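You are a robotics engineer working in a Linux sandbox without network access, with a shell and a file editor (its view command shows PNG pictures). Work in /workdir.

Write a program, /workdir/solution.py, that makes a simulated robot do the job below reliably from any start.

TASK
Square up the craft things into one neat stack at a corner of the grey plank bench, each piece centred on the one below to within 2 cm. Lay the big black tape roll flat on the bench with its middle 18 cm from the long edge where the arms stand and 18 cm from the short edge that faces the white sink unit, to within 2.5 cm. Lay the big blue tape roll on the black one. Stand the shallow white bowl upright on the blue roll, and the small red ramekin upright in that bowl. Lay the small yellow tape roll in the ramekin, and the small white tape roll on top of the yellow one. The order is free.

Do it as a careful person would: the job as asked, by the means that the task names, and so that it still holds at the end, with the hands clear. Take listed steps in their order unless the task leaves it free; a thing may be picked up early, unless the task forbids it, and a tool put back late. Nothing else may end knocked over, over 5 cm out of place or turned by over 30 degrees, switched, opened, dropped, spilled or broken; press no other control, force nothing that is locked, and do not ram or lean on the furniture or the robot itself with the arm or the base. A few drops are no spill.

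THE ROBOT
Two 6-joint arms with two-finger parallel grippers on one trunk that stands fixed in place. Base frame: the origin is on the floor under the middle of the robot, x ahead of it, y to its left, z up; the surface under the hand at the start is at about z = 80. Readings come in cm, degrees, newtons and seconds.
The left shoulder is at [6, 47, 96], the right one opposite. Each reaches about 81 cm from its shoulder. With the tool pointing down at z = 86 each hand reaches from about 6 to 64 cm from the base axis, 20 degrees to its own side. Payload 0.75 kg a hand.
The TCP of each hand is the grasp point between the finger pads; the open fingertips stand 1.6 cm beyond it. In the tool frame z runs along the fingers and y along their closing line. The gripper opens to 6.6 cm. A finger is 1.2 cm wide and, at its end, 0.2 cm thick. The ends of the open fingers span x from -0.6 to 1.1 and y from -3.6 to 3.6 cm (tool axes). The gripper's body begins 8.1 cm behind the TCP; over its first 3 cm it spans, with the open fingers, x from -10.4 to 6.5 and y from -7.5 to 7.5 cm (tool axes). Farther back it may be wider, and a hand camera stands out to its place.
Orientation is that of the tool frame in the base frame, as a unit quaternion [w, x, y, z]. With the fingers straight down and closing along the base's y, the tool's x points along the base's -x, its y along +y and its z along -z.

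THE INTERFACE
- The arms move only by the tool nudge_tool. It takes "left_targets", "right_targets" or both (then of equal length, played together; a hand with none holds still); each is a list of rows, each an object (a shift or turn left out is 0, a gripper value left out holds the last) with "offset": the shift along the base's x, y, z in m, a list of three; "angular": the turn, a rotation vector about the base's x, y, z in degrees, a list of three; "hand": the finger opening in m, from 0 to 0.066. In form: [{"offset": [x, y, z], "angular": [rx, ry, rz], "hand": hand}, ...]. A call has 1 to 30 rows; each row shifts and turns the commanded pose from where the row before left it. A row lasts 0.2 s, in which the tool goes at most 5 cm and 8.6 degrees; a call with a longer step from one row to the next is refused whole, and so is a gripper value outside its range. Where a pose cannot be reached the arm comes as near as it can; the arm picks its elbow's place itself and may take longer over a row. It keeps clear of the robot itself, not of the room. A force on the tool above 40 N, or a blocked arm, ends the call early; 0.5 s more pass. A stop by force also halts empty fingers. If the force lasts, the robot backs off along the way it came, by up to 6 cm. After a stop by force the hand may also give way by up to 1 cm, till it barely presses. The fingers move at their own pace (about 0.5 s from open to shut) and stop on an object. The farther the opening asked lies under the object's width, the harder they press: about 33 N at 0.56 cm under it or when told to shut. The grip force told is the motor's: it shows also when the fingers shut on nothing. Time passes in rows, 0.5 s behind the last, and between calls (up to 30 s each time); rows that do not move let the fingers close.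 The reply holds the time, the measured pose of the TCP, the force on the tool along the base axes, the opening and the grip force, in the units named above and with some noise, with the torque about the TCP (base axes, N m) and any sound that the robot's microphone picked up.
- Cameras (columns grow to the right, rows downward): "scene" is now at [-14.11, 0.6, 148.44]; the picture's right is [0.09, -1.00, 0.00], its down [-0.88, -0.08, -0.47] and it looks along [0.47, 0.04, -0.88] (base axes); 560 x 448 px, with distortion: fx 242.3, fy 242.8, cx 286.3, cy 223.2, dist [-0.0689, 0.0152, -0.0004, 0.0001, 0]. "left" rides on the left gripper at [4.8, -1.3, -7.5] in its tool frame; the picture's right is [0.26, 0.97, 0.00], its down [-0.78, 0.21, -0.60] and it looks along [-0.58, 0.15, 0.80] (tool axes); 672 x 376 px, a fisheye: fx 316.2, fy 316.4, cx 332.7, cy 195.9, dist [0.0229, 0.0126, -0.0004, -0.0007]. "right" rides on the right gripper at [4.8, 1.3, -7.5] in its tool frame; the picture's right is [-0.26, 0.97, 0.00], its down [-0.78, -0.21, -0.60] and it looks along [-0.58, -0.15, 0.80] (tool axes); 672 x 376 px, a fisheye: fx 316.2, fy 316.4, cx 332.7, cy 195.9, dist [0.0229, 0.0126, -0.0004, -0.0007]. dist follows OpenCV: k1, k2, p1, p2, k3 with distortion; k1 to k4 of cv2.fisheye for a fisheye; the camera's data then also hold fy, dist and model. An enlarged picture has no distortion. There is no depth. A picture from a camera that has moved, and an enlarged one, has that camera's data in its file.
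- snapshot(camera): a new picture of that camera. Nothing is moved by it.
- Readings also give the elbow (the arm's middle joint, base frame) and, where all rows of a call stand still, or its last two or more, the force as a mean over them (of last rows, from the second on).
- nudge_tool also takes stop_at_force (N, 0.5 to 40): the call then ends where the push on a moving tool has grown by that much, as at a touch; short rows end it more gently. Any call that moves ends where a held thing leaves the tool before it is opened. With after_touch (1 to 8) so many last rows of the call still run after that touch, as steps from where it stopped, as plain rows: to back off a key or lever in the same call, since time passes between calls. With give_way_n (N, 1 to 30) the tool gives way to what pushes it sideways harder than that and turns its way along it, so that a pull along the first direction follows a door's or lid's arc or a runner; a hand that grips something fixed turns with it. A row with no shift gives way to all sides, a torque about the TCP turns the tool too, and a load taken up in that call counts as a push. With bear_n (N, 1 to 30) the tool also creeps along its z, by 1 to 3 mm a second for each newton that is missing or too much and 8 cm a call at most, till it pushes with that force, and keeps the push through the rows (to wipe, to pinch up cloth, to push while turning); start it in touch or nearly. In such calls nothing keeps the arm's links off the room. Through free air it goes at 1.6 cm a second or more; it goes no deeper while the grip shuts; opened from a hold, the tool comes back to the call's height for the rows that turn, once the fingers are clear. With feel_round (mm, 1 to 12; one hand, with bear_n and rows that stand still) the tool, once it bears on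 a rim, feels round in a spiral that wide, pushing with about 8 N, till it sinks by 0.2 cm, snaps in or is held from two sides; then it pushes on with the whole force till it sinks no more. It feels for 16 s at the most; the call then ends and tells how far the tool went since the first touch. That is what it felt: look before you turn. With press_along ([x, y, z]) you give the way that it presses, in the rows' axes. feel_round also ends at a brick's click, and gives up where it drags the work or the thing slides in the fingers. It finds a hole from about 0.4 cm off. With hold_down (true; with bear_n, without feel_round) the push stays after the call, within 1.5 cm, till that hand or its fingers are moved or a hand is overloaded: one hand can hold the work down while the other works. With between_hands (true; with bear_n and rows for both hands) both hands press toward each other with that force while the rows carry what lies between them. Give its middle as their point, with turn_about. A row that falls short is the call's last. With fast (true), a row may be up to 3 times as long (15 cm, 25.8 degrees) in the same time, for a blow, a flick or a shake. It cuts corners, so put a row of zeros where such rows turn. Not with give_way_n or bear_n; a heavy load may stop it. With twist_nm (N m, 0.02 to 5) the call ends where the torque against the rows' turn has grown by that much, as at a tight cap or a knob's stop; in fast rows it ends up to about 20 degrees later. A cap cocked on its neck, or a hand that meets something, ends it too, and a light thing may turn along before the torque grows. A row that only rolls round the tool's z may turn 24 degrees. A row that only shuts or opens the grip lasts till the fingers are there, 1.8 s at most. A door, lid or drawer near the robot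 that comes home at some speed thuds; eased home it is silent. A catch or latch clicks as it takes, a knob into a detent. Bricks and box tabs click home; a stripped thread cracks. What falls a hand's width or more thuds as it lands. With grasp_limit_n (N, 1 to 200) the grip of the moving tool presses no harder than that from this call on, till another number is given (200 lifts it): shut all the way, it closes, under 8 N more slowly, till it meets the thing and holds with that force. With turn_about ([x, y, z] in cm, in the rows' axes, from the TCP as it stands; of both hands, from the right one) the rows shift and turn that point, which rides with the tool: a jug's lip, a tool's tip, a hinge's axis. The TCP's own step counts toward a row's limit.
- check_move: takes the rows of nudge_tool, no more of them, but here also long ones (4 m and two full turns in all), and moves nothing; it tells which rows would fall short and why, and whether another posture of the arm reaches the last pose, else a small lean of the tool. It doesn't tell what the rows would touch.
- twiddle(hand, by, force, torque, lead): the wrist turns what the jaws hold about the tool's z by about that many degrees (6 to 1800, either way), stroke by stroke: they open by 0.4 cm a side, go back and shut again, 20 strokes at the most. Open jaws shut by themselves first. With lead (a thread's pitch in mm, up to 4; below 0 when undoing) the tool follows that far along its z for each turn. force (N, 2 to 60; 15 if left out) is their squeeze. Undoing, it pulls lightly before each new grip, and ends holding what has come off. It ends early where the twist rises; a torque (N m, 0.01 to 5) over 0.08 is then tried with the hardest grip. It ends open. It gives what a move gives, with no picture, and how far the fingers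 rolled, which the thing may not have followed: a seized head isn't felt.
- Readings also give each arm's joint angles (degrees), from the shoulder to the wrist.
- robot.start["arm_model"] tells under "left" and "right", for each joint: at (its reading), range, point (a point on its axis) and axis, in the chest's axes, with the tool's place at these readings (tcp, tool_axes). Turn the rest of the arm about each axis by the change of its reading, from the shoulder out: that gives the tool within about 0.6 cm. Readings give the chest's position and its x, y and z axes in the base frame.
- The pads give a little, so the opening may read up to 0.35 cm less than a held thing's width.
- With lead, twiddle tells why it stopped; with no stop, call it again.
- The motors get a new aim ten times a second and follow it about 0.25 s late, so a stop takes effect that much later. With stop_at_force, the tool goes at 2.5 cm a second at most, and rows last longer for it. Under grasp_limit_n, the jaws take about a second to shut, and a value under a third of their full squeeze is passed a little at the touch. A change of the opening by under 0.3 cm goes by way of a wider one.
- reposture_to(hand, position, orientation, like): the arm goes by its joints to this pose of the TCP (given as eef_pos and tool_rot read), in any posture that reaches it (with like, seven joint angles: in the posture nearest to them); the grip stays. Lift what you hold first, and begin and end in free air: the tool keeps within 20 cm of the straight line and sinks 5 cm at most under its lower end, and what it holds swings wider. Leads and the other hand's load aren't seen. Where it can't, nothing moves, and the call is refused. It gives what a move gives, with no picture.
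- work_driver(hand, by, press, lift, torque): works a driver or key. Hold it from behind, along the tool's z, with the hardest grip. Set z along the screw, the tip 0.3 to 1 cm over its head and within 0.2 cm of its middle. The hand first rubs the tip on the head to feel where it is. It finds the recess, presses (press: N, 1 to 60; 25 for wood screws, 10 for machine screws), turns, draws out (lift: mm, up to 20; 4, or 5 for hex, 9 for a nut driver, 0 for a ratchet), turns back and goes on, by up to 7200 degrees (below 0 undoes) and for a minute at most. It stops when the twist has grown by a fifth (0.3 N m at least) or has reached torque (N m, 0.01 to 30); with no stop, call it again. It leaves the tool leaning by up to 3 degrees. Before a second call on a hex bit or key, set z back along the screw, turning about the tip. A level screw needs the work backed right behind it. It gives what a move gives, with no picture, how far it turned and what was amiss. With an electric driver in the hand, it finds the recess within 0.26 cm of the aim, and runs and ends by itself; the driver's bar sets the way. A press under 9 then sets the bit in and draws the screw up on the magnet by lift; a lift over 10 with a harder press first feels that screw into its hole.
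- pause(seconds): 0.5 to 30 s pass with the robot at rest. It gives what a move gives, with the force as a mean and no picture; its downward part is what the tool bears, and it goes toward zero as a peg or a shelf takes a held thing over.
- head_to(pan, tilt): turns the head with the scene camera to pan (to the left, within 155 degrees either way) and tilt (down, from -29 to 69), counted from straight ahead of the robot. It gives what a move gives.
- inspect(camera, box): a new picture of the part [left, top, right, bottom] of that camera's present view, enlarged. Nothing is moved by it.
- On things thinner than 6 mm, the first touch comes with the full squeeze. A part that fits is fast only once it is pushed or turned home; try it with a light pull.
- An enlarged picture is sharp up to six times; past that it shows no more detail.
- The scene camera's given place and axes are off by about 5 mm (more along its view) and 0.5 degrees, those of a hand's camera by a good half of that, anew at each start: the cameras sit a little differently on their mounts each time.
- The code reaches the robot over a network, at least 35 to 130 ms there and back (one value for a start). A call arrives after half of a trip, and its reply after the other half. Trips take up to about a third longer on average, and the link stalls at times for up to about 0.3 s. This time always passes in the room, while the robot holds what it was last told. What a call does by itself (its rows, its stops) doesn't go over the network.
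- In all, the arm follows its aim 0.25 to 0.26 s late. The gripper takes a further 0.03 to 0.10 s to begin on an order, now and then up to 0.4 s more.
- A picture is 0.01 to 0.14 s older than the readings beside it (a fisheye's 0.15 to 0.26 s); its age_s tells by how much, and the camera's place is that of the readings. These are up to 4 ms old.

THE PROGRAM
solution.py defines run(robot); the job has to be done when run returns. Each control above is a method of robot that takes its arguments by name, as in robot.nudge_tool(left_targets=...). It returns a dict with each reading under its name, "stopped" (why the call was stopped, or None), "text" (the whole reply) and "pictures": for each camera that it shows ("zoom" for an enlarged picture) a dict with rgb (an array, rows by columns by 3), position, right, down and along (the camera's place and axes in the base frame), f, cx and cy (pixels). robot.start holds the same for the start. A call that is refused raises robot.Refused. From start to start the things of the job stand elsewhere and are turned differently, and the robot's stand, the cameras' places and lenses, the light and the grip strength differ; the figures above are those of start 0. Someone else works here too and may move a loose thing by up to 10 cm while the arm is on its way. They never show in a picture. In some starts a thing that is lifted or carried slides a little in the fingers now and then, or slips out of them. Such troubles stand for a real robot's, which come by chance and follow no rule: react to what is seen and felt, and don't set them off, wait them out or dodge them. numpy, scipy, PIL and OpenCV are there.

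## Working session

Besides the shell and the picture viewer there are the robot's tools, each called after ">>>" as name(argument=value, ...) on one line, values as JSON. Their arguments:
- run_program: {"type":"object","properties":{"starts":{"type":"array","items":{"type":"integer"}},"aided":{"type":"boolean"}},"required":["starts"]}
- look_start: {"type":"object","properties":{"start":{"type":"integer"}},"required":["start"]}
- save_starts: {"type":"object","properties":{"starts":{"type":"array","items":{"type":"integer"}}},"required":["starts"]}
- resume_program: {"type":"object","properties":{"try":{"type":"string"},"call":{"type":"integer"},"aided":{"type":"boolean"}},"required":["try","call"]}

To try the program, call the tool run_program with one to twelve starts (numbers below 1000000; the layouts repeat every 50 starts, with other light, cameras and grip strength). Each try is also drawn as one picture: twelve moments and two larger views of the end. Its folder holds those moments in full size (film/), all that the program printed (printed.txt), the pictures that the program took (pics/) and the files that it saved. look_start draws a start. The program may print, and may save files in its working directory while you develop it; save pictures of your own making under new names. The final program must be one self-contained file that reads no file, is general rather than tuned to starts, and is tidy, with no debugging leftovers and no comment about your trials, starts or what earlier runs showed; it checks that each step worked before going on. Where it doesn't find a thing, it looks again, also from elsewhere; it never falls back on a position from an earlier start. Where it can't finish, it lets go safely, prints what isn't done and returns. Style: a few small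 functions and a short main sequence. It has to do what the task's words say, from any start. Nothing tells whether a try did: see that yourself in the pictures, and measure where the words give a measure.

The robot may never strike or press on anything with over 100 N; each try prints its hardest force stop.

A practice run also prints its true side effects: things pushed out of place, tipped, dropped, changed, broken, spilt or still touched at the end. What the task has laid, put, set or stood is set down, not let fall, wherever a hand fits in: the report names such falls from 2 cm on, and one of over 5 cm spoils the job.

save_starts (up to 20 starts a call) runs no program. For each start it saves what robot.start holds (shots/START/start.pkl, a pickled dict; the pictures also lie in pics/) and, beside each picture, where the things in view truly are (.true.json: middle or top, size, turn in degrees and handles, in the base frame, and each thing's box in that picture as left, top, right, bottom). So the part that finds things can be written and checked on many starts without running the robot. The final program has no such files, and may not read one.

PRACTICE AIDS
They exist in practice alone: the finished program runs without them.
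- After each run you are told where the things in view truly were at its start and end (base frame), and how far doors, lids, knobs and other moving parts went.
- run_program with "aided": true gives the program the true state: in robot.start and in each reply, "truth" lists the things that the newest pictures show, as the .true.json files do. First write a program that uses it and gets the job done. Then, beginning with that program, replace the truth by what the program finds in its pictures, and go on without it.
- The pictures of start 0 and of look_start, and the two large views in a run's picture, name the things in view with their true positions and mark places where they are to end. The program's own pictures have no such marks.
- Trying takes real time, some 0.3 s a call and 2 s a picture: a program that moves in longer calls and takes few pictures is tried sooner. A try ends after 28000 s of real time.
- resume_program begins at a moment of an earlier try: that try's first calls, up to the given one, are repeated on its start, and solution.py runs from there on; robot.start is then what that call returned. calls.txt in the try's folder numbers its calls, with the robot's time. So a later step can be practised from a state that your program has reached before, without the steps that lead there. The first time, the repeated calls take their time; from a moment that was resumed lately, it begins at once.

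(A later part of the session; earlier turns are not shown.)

View /workdir/slips037.png

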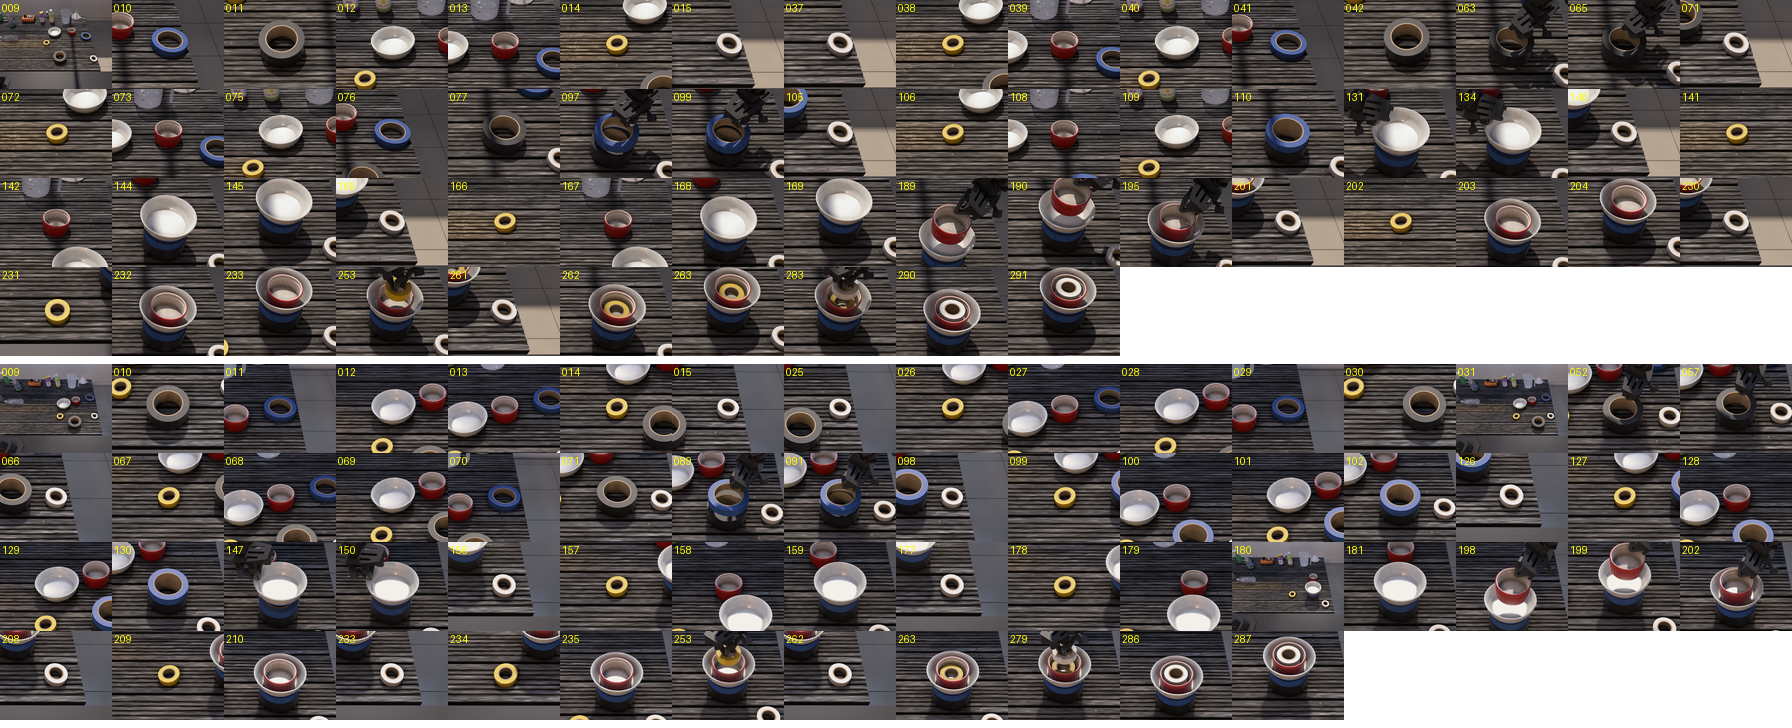

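>>> run_program(starts=[894800,904908,915013,925118,935223,945329,955433,965539,975644,985748,995805,105924])

```text
start 894800: the program ran to its end; ended at 290 s after 203 calls; force stops 0; side effects: none; picture: runs/038_start894800/film.png
truly, at the start (base frame, cm): duct tape middle [33.2, 4.2, 82.4], turned 131.0 degrees; bench top top [62.5, 52.0, 80.0], turned -90.0 degrees; masking tape middle [54.5, -22.4, 81.2], turned -2.0 degrees; shallow bowl middle [53.2, 24.1, 82.2], turned -1.0 degrees; ramekin middle [58.7, -5.5, 82.3], turned -38.0 degrees; dish top [53.2, 24.1, 80.5], turned -1.0 degrees; insulating tape middle [32.9, 25.5, 80.9], turned 161.0 degrees; insulating tape middle [33.1, -24.1, 80.9], turned -68.0 degrees
truly, at the end (base frame, cm): duct tape middle [38.7, -10.1, 82.4], turned 121.0 degrees; bench top top [62.5, 52.0, 80.0], turned -90.0 degrees; masking tape middle [38.8, -10.2, 86.0], turned 21.0 degrees; shallow bowl middle [39.1, -10.5, 89.5], turned 25.0 degrees; ramekin middle [38.6, -10.4, 90.1], turned 2.0 degrees; dish top [39.1, -10.5, 87.8], turned 25.0 degrees; insulating tape middle [38.6, -10.3, 89.5], turned 89.0 degrees; ramekin top [38.6, -10.4, 88.6], turned 2.0 degrees; insulating tape middle [38.6, -10.3, 91.4], turned -44.0 degrees
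truly, parts that move: air pump dial turns from 0 (shut) to 90 (open) degrees: 0 at the start, 0 to 0 on the way, 0 at the end
The stack is done.

start 904908: the program ran to its end; ended at 246 s after 177 calls; force stops 0; side effects: none; picture: runs/038_start904908/film.png
truly, at the start (base frame, cm): duct tape middle [42.5, 15.1, 82.4], turned -100.0 degrees; bench top top [62.5, 62.0, 80.0], turned -90.0 degrees; masking tape middle [54.5, -11.9, 81.2], turned -108.0 degrees; shallow bowl middle [48.2, 35.1, 82.2], turned 93.0 degrees; ramekin middle [58.2, 15.4, 82.3], turned 144.0 degrees; dish top [48.2, 35.1, 80.5], turned 93.0 degrees; insulating tape middle [25.5, 28.9, 80.9], turned 164.0 degrees; ramekin top [58.2, 15.4, 80.8], turned 144.0 degrees; insulating tape middle [33.3, -13.4, 80.9], turned 85.0 degrees; whole plastic bottle middle [55.7, 70.0, 83.1], turned 180.0 degrees
truly, at the end (base frame, cm): duct tape middle [38.8, -0.3, 82.4], turned -100.0 degrees; bench top top [62.5, 62.0, 80.0], turned -90.0 degrees; masking tape middle [38.8, -0.1, 86.0], turned -75.0 degrees; shallow bowl middle [39.0, -0.1, 89.5], turned 96.0 degrees; ramekin middle [38.6, -0.2, 90.1], turned 123.0 degrees; dish top [39.0, -0.1, 87.8], turned 96.0 degrees; insulating tape middle [38.5, -0.3, 89.5], turned 152.0 degrees; ramekin top [38.6, -0.2, 88.6], turned 123.0 degrees; insulating tape middle [38.3, -0.2, 91.4], turned 118.0 degrees
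truly, parts that move: air pump dial turns from 0 (shut) to 90 (open) degrees: 0 at the start, 0 to 0 on the way, 0 at the end
The stack is done.

start 915013: the program ran to its end; ended at 298 s after 220 calls; force stops 0; side effects: none; picture: runs/038_start915013/film.png
truly, at the start (base frame, cm): duct tape middle [28.0, -6.9, 82.4], turned 125.0 degrees; masking tape middle [53.5, -24.9, 81.2], turned -90.0 degrees; shallow bowl middle [57.9, 1.7, 82.2], turned 179.0 degrees; ramekin middle [67.3, -14.6, 82.3], turned -2.0 degrees; dish top [57.9, 1.7, 80.5], turned 179.0 degrees; insulating tape middle [37.1, 11.0, 80.9], turned -139.0 degrees; insulating tape middle [42.0, -29.2, 80.9], turned -39.0 degrees
truly, at the end (base frame, cm): duct tape middle [38.6, -15.0, 82.4], turned 109.0 degrees; bench top top [62.5, 47.0, 80.0], turned -90.0 degrees; masking tape middle [38.5, -15.0, 86.0], turned -62.0 degrees; shallow bowl middle [38.7, -15.0, 89.5], turned -121.0 degrees; ramekin middle [38.7, -14.9, 90.1], turned 47.0 degrees; dish top [38.7, -15.0, 87.8], turned -121.0 degrees; insulating tape middle [38.8, -14.8, 89.5], turned 156.0 degrees; ramekin top [38.7, -14.9, 88.6], turned 47.0 degrees; insulating tape middle [38.8, -15.1, 91.4], turned -50.0 degrees
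Trying again: the blue roll is not where it was.
The stack is done.

start 925118: the program ran to its end; ended at 288 s after 202 calls; force stops 0; side effects: none; picture: runs/038_start925118/film.png
truly, at the start (base frame, cm): duct tape middle [36.0, 9.0, 82.4], turned -90.0 degrees; bench top top [62.5, 57.0, 80.0], turned -90.0 degrees; masking tape middle [61.5, -13.8, 81.2], turned -159.0 degrees; shallow bowl middle [64.3, 17.8, 82.2], turned 66.0 degrees; ramekin middle [54.9, 1.6, 82.3], turned -95.0 degrees; dish top [64.3, 17.8, 80.5], turned 66.0 degrees; insulating tape middle [30.8, 30.5, 80.9], turned 84.0 degrees; ramekin top [54.9, 1.6, 80.8], turned -95.0 degrees; insulating tape middle [28.6, -15.9, 80.9], turned -7.0 degrees
truly, at the end (base frame, cm): duct tape middle [38.2, -4.6, 82.4], turned -84.0 degrees; bench top top [62.5, 57.0, 80.0], turned -90.0 degrees; masking tape middle [38.1, -4.8, 86.0], turned -110.0 degrees; shallow bowl middle [38.0, -4.8, 89.5], turned 19.0 degrees; ramekin middle [37.4, -4.8, 90.1], turned -129.0 degrees; dish top [38.0, -4.8, 87.8], turned 19.0 degrees; insulating tape middle [37.3, -4.7, 89.5], turned -19.0 degrees; ramekin top [37.4, -4.8, 88.6], turned -129.0 degrees; insulating tape middle [37.4, -4.7, 91.4], turned -51.0 degrees
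truly, parts that move: air pump dial turns from 0 (shut) to 90 (open) degrees: 0 at the start, 0 to 0 on the way, 0 at the end
The stack is done.

start 935223: the program ran to its end; ended at 320 s after 224 calls; force stops 0; side effects: none; picture: runs/038_start935223/film.png
truly, at the start (base frame, cm): duct tape middle [35.2, 1.2, 82.4], turned -171.0 degrees; bench top top [62.5, 57.0, 80.0], turned -90.0 degrees; masking tape middle [53.5, -14.9, 81.2], turned -90.0 degrees; shallow bowl middle [52.6, 24.8, 82.2], turned 175.0 degrees; ramekin middle [66.0, -9.2, 82.3], turned -8.0 degrees; dish top [52.6, 24.8, 80.5], turned 175.0 degrees; insulating tape middle [37.5, 30.8, 80.9], turned 94.0 degrees; insulating tape middle [30.1, -20.1, 80.9], turned -155.0 degrees
truly, at the end (base frame, cm): duct tape middle [38.7, -4.9, 82.4], turned -149.0 degrees; bench top top [62.5, 57.0, 80.0], turned -90.0 degrees; masking tape middle [38.7, -4.9, 86.0], turned -59.0 degrees; shallow bowl middle [39.0, -5.1, 89.5], turned 165.0 degrees; ramekin middle [38.7, -5.1, 90.1], turned 47.0 degrees; dish top [39.0, -5.1, 87.8], turned 165.0 degrees; insulating tape middle [38.6, -5.0, 89.5], turned -21.0 degrees; ramekin top [38.7, -5.1, 88.6], turned 47.0 degrees; insulating tape middle [38.8, -5.2, 91.4], turned -124.0 degrees
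truly, parts that move: air pump dial turns from 0 (shut) to 90 (open) degrees: 0 at the start, 0 to 0 on the way, 0 at the end
Trying again: the bowl is not where it was.
The stack is done.

start 945329: the program ran to its end; ended at 326 s after 243 calls; force stops 0; side effects: none; picture: runs/038_start945329/film.png
truly, at the start (base frame, cm): duct tape middle [27.5, -7.5, 82.4], turned -10.0 degrees; bench top top [62.5, 47.0, 80.0], turned -90.0 degrees; masking tape middle [53.4, -23.9, 81.2], turned -178.0 degrees; shallow bowl middle [45.3, 5.2, 82.2], turned -81.0 degrees; ramekin middle [67.9, -11.9, 82.3], turned 13.0 degrees; dish top [45.3, 5.2, 80.5], turned -81.0 degrees; insulating tape middle [35.8, 21.5, 80.9], turned 137.0 degrees; ramekin top [67.9, -11.9, 80.8], turned 13.0 degrees; insulating tape middle [36.7, -26.6, 80.9], turned 98.0 degrees
truly, at the end (base frame, cm): duct tape middle [38.6, -14.8, 82.4], turned -29.0 degrees; bench top top [62.5, 47.0, 80.0], turned -90.0 degrees; masking tape middle [38.3, -14.7, 86.0], turned -174.0 degrees; shallow bowl middle [38.6, -14.5, 89.5], turned -56.0 degrees; ramekin middle [38.8, -14.3, 90.1], turned 61.0 degrees; dish top [38.6, -14.5, 87.8], turned -56.0 degrees; insulating tape middle [38.8, -14.1, 89.5], turned 124.0 degrees; ramekin top [38.8, -14.3, 88.6], turned 61.0 degrees; insulating tape middle [39.0, -14.1, 91.4], turned 95.0 degrees
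The stack is done.

start 955433: the program ran to its end; ended at 341 s after 251 calls; force stops 0; side effects: none; picture: runs/038_start955433/film.png
truly, at the start (base frame, cm): duct tape middle [41.4, -2.6, 82.4], turned 90.0 degrees; bench top top [62.5, 37.0, 80.0], turned -90.0 degrees; masking tape middle [61.9, -34.8, 81.2], turned -35.0 degrees; shallow bowl middle [58.6, 9.1, 82.2], turned 22.0 degrees; ramekin middle [67.9, -15.0, 82.3], turned 101.0 degrees; dish top [58.6, 9.1, 80.5], turned 22.0 degrees; insulating tape middle [39.0, 16.0, 80.9], turned -44.0 degrees; insulating tape middle [42.5, -39.1, 80.9], turned -21.0 degrees
truly, at the end (base frame, cm): duct tape middle [38.4, -24.6, 82.4], turned 79.0 degrees; bench top top [62.5, 37.0, 80.0], turned -90.0 degrees; masking tape middle [38.1, -24.4, 86.0], turned -10.0 degrees; shallow bowl middle [38.1, -24.3, 89.5], turned -55.0 degrees; ramekin middle [37.3, -24.0, 90.1], turned 144.0 degrees; insulating tape middle [37.3, -23.8, 89.5], turned -93.0 degrees; ramekin top [37.3, -24.0, 88.6], turned 144.0 degrees; insulating tape middle [37.3, -23.6, 91.4], turned 45.0 degrees
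truly, parts that move: air pump dial turns from 0 (shut) to 90 (open) degrees: 0 at the start, 0 to 0 on the way, 0 at the end
Trying again: the bowl is not where it was.
The stack is done.

start 965539: the program ran to its end; ended at 284 s after 209 calls; force stops 0; side effects: none; picture: runs/038_start965539/film.png
truly, at the start (base frame, cm): duct tape middle [26.0, -0.5, 82.4], turned -158.0 degrees; bench top top [62.5, 52.0, 80.0], turned -90.0 degrees; masking tape middle [59.5, -16.3, 81.2], turned 172.0 degrees; shallow bowl middle [52.9, 19.9, 82.2], turned 177.0 degrees; ramekin middle [55.8, -2.0, 82.3], turned 118.0 degrees; dish top [52.9, 19.9, 80.5], turned 177.0 degrees; insulating tape middle [26.4, 15.4, 80.9], turned -163.0 degrees; ramekin top [55.8, -2.0, 80.8], turned 118.0 degrees; insulating tape middle [30.0, -25.3, 80.9], turned 34.0 degrees
truly, at the end (base frame, cm): duct tape middle [38.9, -9.9, 82.4], turned 179.0 degrees; bench top top [62.5, 52.0, 80.0], turned -90.0 degrees; masking tape middle [38.9, -9.9, 86.0], turned -139.0 degrees; shallow bowl middle [39.0, -10.0, 89.5], turned -156.0 degrees; ramekin middle [38.5, -9.5, 90.1], turned 141.0 degrees; dish top [39.0, -10.0, 87.8], turned -156.0 degrees; insulating tape middle [38.7, -9.3, 89.5], turned 143.0 degrees; ramekin top [38.5, -9.5, 88.6], turned 141.0 degrees; insulating tape middle [38.5, -9.3, 91.4], turned 74.0 degrees
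truly, parts that move: air pump dial turns from 0 (shut) to 90 (open) degrees: 0 at the start, 0 to 0 on the way, 0 at the end
The stack is done.

start 975644: the program ran to its end; ended at 480 s after 258 calls; force stops 0; side effects: none; picture: runs/038_start975644/film.png
truly, at the start (base frame, cm): duct tape middle [39.7, 10.4, 82.4], turned 90.0 degrees; bench top top [62.5, 47.0, 80.0], turned -90.0 degrees; masking tape middle [67.8, -26.3, 81.2], turned 76.0 degrees; shallow bowl middle [61.8, 8.9, 82.2], turned -82.0 degrees; ramekin middle [65.8, -12.1, 82.3], turned 168.0 degrees; dish top [61.8, 8.9, 80.5], turned -82.0 degrees; insulating tape middle [47.0, 21.2, 80.9], turned -5.0 degrees; ramekin top [65.8, -12.1, 80.8], turned 168.0 degrees; insulating tape middle [50.3, -22.6, 80.9], turned -42.0 degrees
truly, at the end (base frame, cm): duct tape middle [38.8, -14.6, 82.4], turned 107.0 degrees; bench top top [62.5, 47.0, 80.0], turned -90.0 degrees; masking tape middle [38.6, -14.5, 86.0], turned 134.0 degrees; shallow bowl middle [38.6, -14.7, 89.5], turned -81.0 degrees; ramekin middle [38.2, -14.7, 90.1], turned -140.0 degrees; dish top [38.6, -14.7, 87.8], turned -81.0 degrees; insulating tape middle [38.1, -14.6, 89.5], turned -88.0 degrees; ramekin top [38.2, -14.7, 88.6], turned -140.0 degrees; insulating tape middle [38.1, -14.5, 91.4], turned -12.0 degrees
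truly, parts that move: air pump dial turns from 0 (shut) to 90 (open) degrees: 0 at the start, 0 to 0 on the way, 0 at the end
The stack is done.

start 985748: the program ran to its end; ended at 368 s after 271 calls; force stops 0; side effects: none; picture: runs/038_start985748/film.png
truly, at the start (base frame, cm): duct tape middle [41.0, 9.0, 82.4], turned -90.0 degrees; bench top top [67.5, 57.0, 80.0], turned -90.0 degrees; masking tape middle [69.8, -16.0, 81.2], turned 144.0 degrees; shallow bowl middle [69.3, 16.2, 82.2], turned -168.0 degrees; ramekin middle [55.2, 0.2, 82.3], turned -81.0 degrees; dish top [69.3, 16.2, 80.5], turned -168.0 degrees; insulating tape middle [34.2, 22.7, 80.9], turned -180.0 degrees; ramekin top [55.2, 0.2, 80.8], turned -81.0 degrees; insulating tape middle [39.6, -17.6, 80.9], turned 90.0 degrees
truly, at the end (base frame, cm): duct tape middle [43.3, -5.1, 82.4], turned -51.0 degrees; bench top top [67.5, 57.0, 80.0], turned -90.0 degrees; masking tape middle [43.1, -4.9, 86.0], turned -159.0 degrees; shallow bowl middle [43.4, -5.3, 89.5], turned 132.0 degrees; ramekin middle [43.1, -5.7, 90.1], turned -100.0 degrees; dish top [43.4, -5.3, 87.8], turned 132.0 degrees; insulating tape middle [42.9, -5.8, 89.5], turned 163.0 degrees; ramekin top [43.1, -5.7, 88.6], turned -100.0 degrees; insulating tape middle [43.0, -5.6, 91.4], turned 51.0 degrees
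The stack is done.

start 995805: the program ran to its end; ended at 348 s after 239 calls; force stops 0; side effects: none; picture: runs/038_start995805/film.png
truly, at the start (base frame, cm): duct tape middle [30.0, 10.0, 82.4], turned 61.0 degrees; bench top top [67.5, 57.0, 80.0], turned -90.0 degrees; masking tape middle [62.6, -18.6, 81.2], turned -88.0 degrees; shallow bowl middle [69.8, 17.7, 82.2], turned 3.0 degrees; ramekin middle [61.8, 2.8, 82.3], turned -1.0 degrees; dish top [69.8, 17.7, 80.5], turned 3.0 degrees; insulating tape middle [30.7, 32.2, 80.9], turned -52.0 degrees; insulating tape middle [42.8, -18.5, 80.9], turned -176.0 degrees
truly, at the end (base frame, cm): duct tape middle [43.5, -4.9, 82.4], turned 77.0 degrees; bench top top [67.5, 57.0, 80.0], turned -90.0 degrees; masking tape middle [43.5, -4.8, 86.0], turned -38.0 degrees; shallow bowl middle [44.1, -5.0, 89.5], turned -58.0 degrees; ramekin middle [44.0, -5.0, 90.1], turned -40.0 degrees; dish top [44.1, -5.0, 87.8], turned -58.0 degrees; insulating tape middle [43.6, -5.1, 89.5], turned -167.0 degrees; ramekin top [44.0, -5.0, 88.6], turned -40.0 degrees; insulating tape middle [43.8, -4.8, 91.4], turned -139.0 degrees
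truly, parts that move: air pump dial turns from 0 (shut) to 90 (open) degrees: 0 at the start, 0 to 0 on the way, 0 at the end
Trying again: the white roll is not where it was.
The stack is done.

start 105924: the program ran to its end; ended at 284 s after 209 calls; force stops 0; side effects: none; picture: runs/038_start105924/film.png
truly, at the start (base frame, cm): duct tape middle [33.7, 12.2, 82.4], turned -1.0 degrees; bench top top [62.5, 67.0, 80.0], turned -90.0 degrees; masking tape middle [51.5, -7.3, 81.2], turned -1.0 degrees; shallow bowl middle [56.0, 27.4, 82.2], turned -87.0 degrees; ramekin middle [67.1, 12.3, 82.3], turned -26.0 degrees; dish top [56.0, 27.4, 80.5], turned -87.0 degrees; insulating tape middle [28.6, 32.6, 80.9], turned 86.0 degrees; insulating tape middle [38.7, -8.1, 80.9], turned -63.0 degrees
truly, at the end (base frame, cm): duct tape middle [38.7, 4.8, 82.4], turned -1.0 degrees; bench top top [62.5, 67.0, 80.0], turned -90.0 degrees; masking tape middle [38.6, 4.8, 86.0], turned -2.0 degrees; shallow bowl middle [38.7, 4.8, 89.5], turned -98.0 degrees; ramekin middle [38.7, 4.6, 90.1], turned -85.0 degrees; dish top [38.7, 4.8, 87.8], turned -98.0 degrees; insulating tape middle [38.6, 4.5, 89.5], turned 64.0 degrees; ramekin top [38.7, 4.6, 88.6], turned -85.0 degrees; insulating tape middle [38.9, 4.6, 91.4], turned -6.0 degrees
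truly, parts that move: air pump dial turns from 0 (shut) to 90 (open) degrees: 0 at the start, 0 to 0 on the way, 0 at the end
The stack is done.
```

```bash
cd /workdir && cmp solution.py final_v3.py && cmp solution.py runs/038_start975644/solution.py && echo same && wc -l solution.py && grep -n "open(\|pickle\|truth\|print(\|^import\|^from" solution.py; for d in runs/03[678]_*; do cat $d/printed.txt; done | sort | uniq -c; python3 - <<'EOF'
from PIL import Image
a=Image.open('runs/038_start975644/film.png'); a.save('m.png')
EOF
```

```text
same
905 solution.py
8:from collections import namedtuple
10:import cv2
11:import numpy as np
12:from scipy.ndimage import median_filter, uniform_filter1d
13:from scipy.optimize import least_squares
14:from scipy.spatial.transform import Rotation as Rot
880:        print(f'Trying again: {mishap}.')
902:            print(f'Looking again: {mishap}.')
905:    print(f'Not in place: {", ".join(missing)}.' if missing else 'The stack is done.')
     25 The stack is done.
      3 Trying again: the black roll is not where it was.
      1 Trying again: the black roll slipped out of the fingers.
      1 Trying again: the blue roll is not where it was.
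      3 Trying again: the bowl is not where it was.
      2 Trying again: the ramekin slipped out of the fingers.
      2 Trying again: the white roll is not where it was.
```

View /workdir/runs/038_start975644/film.png

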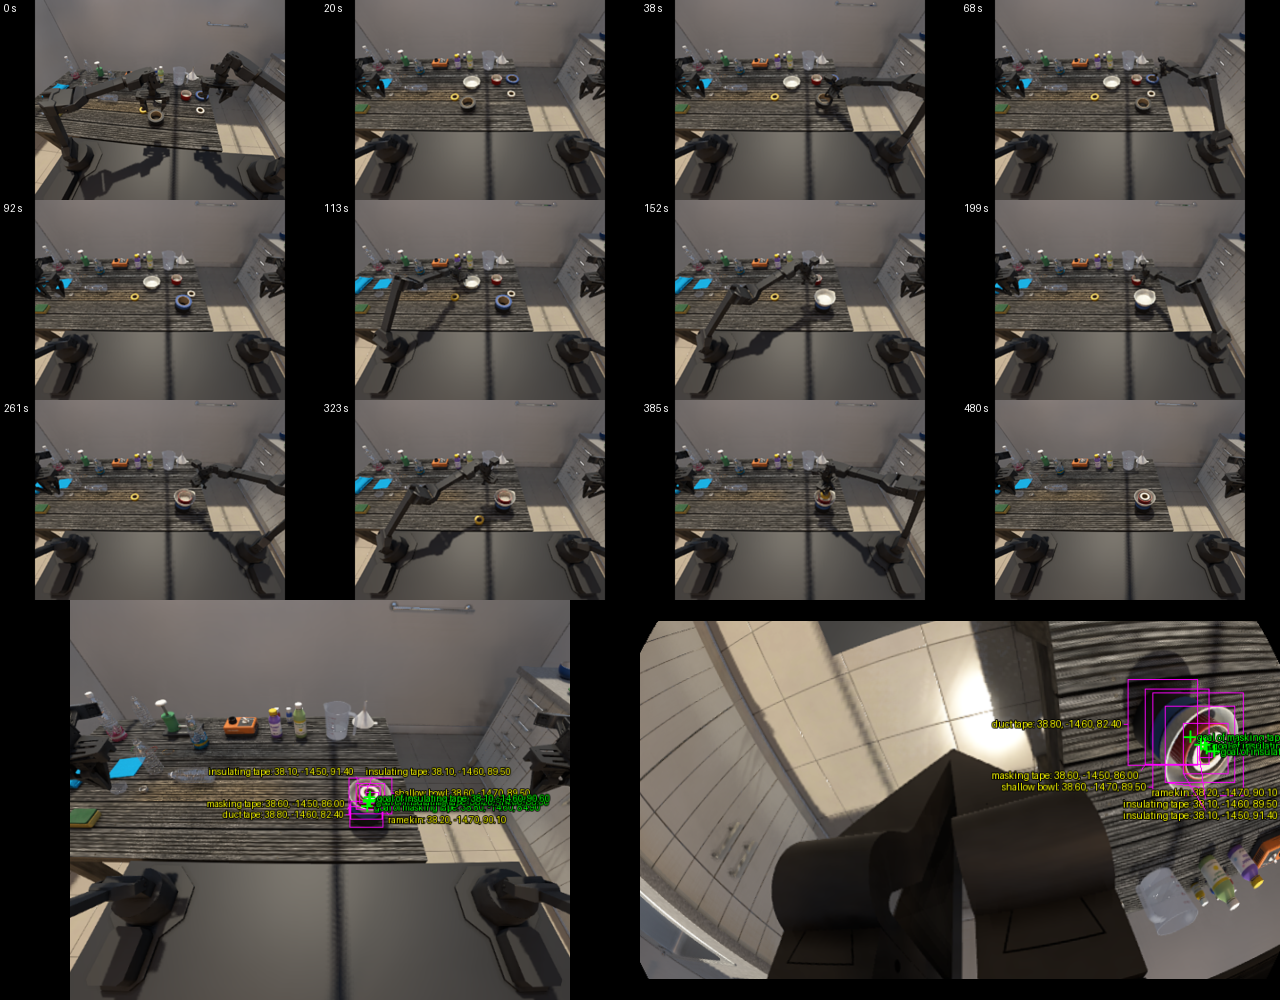

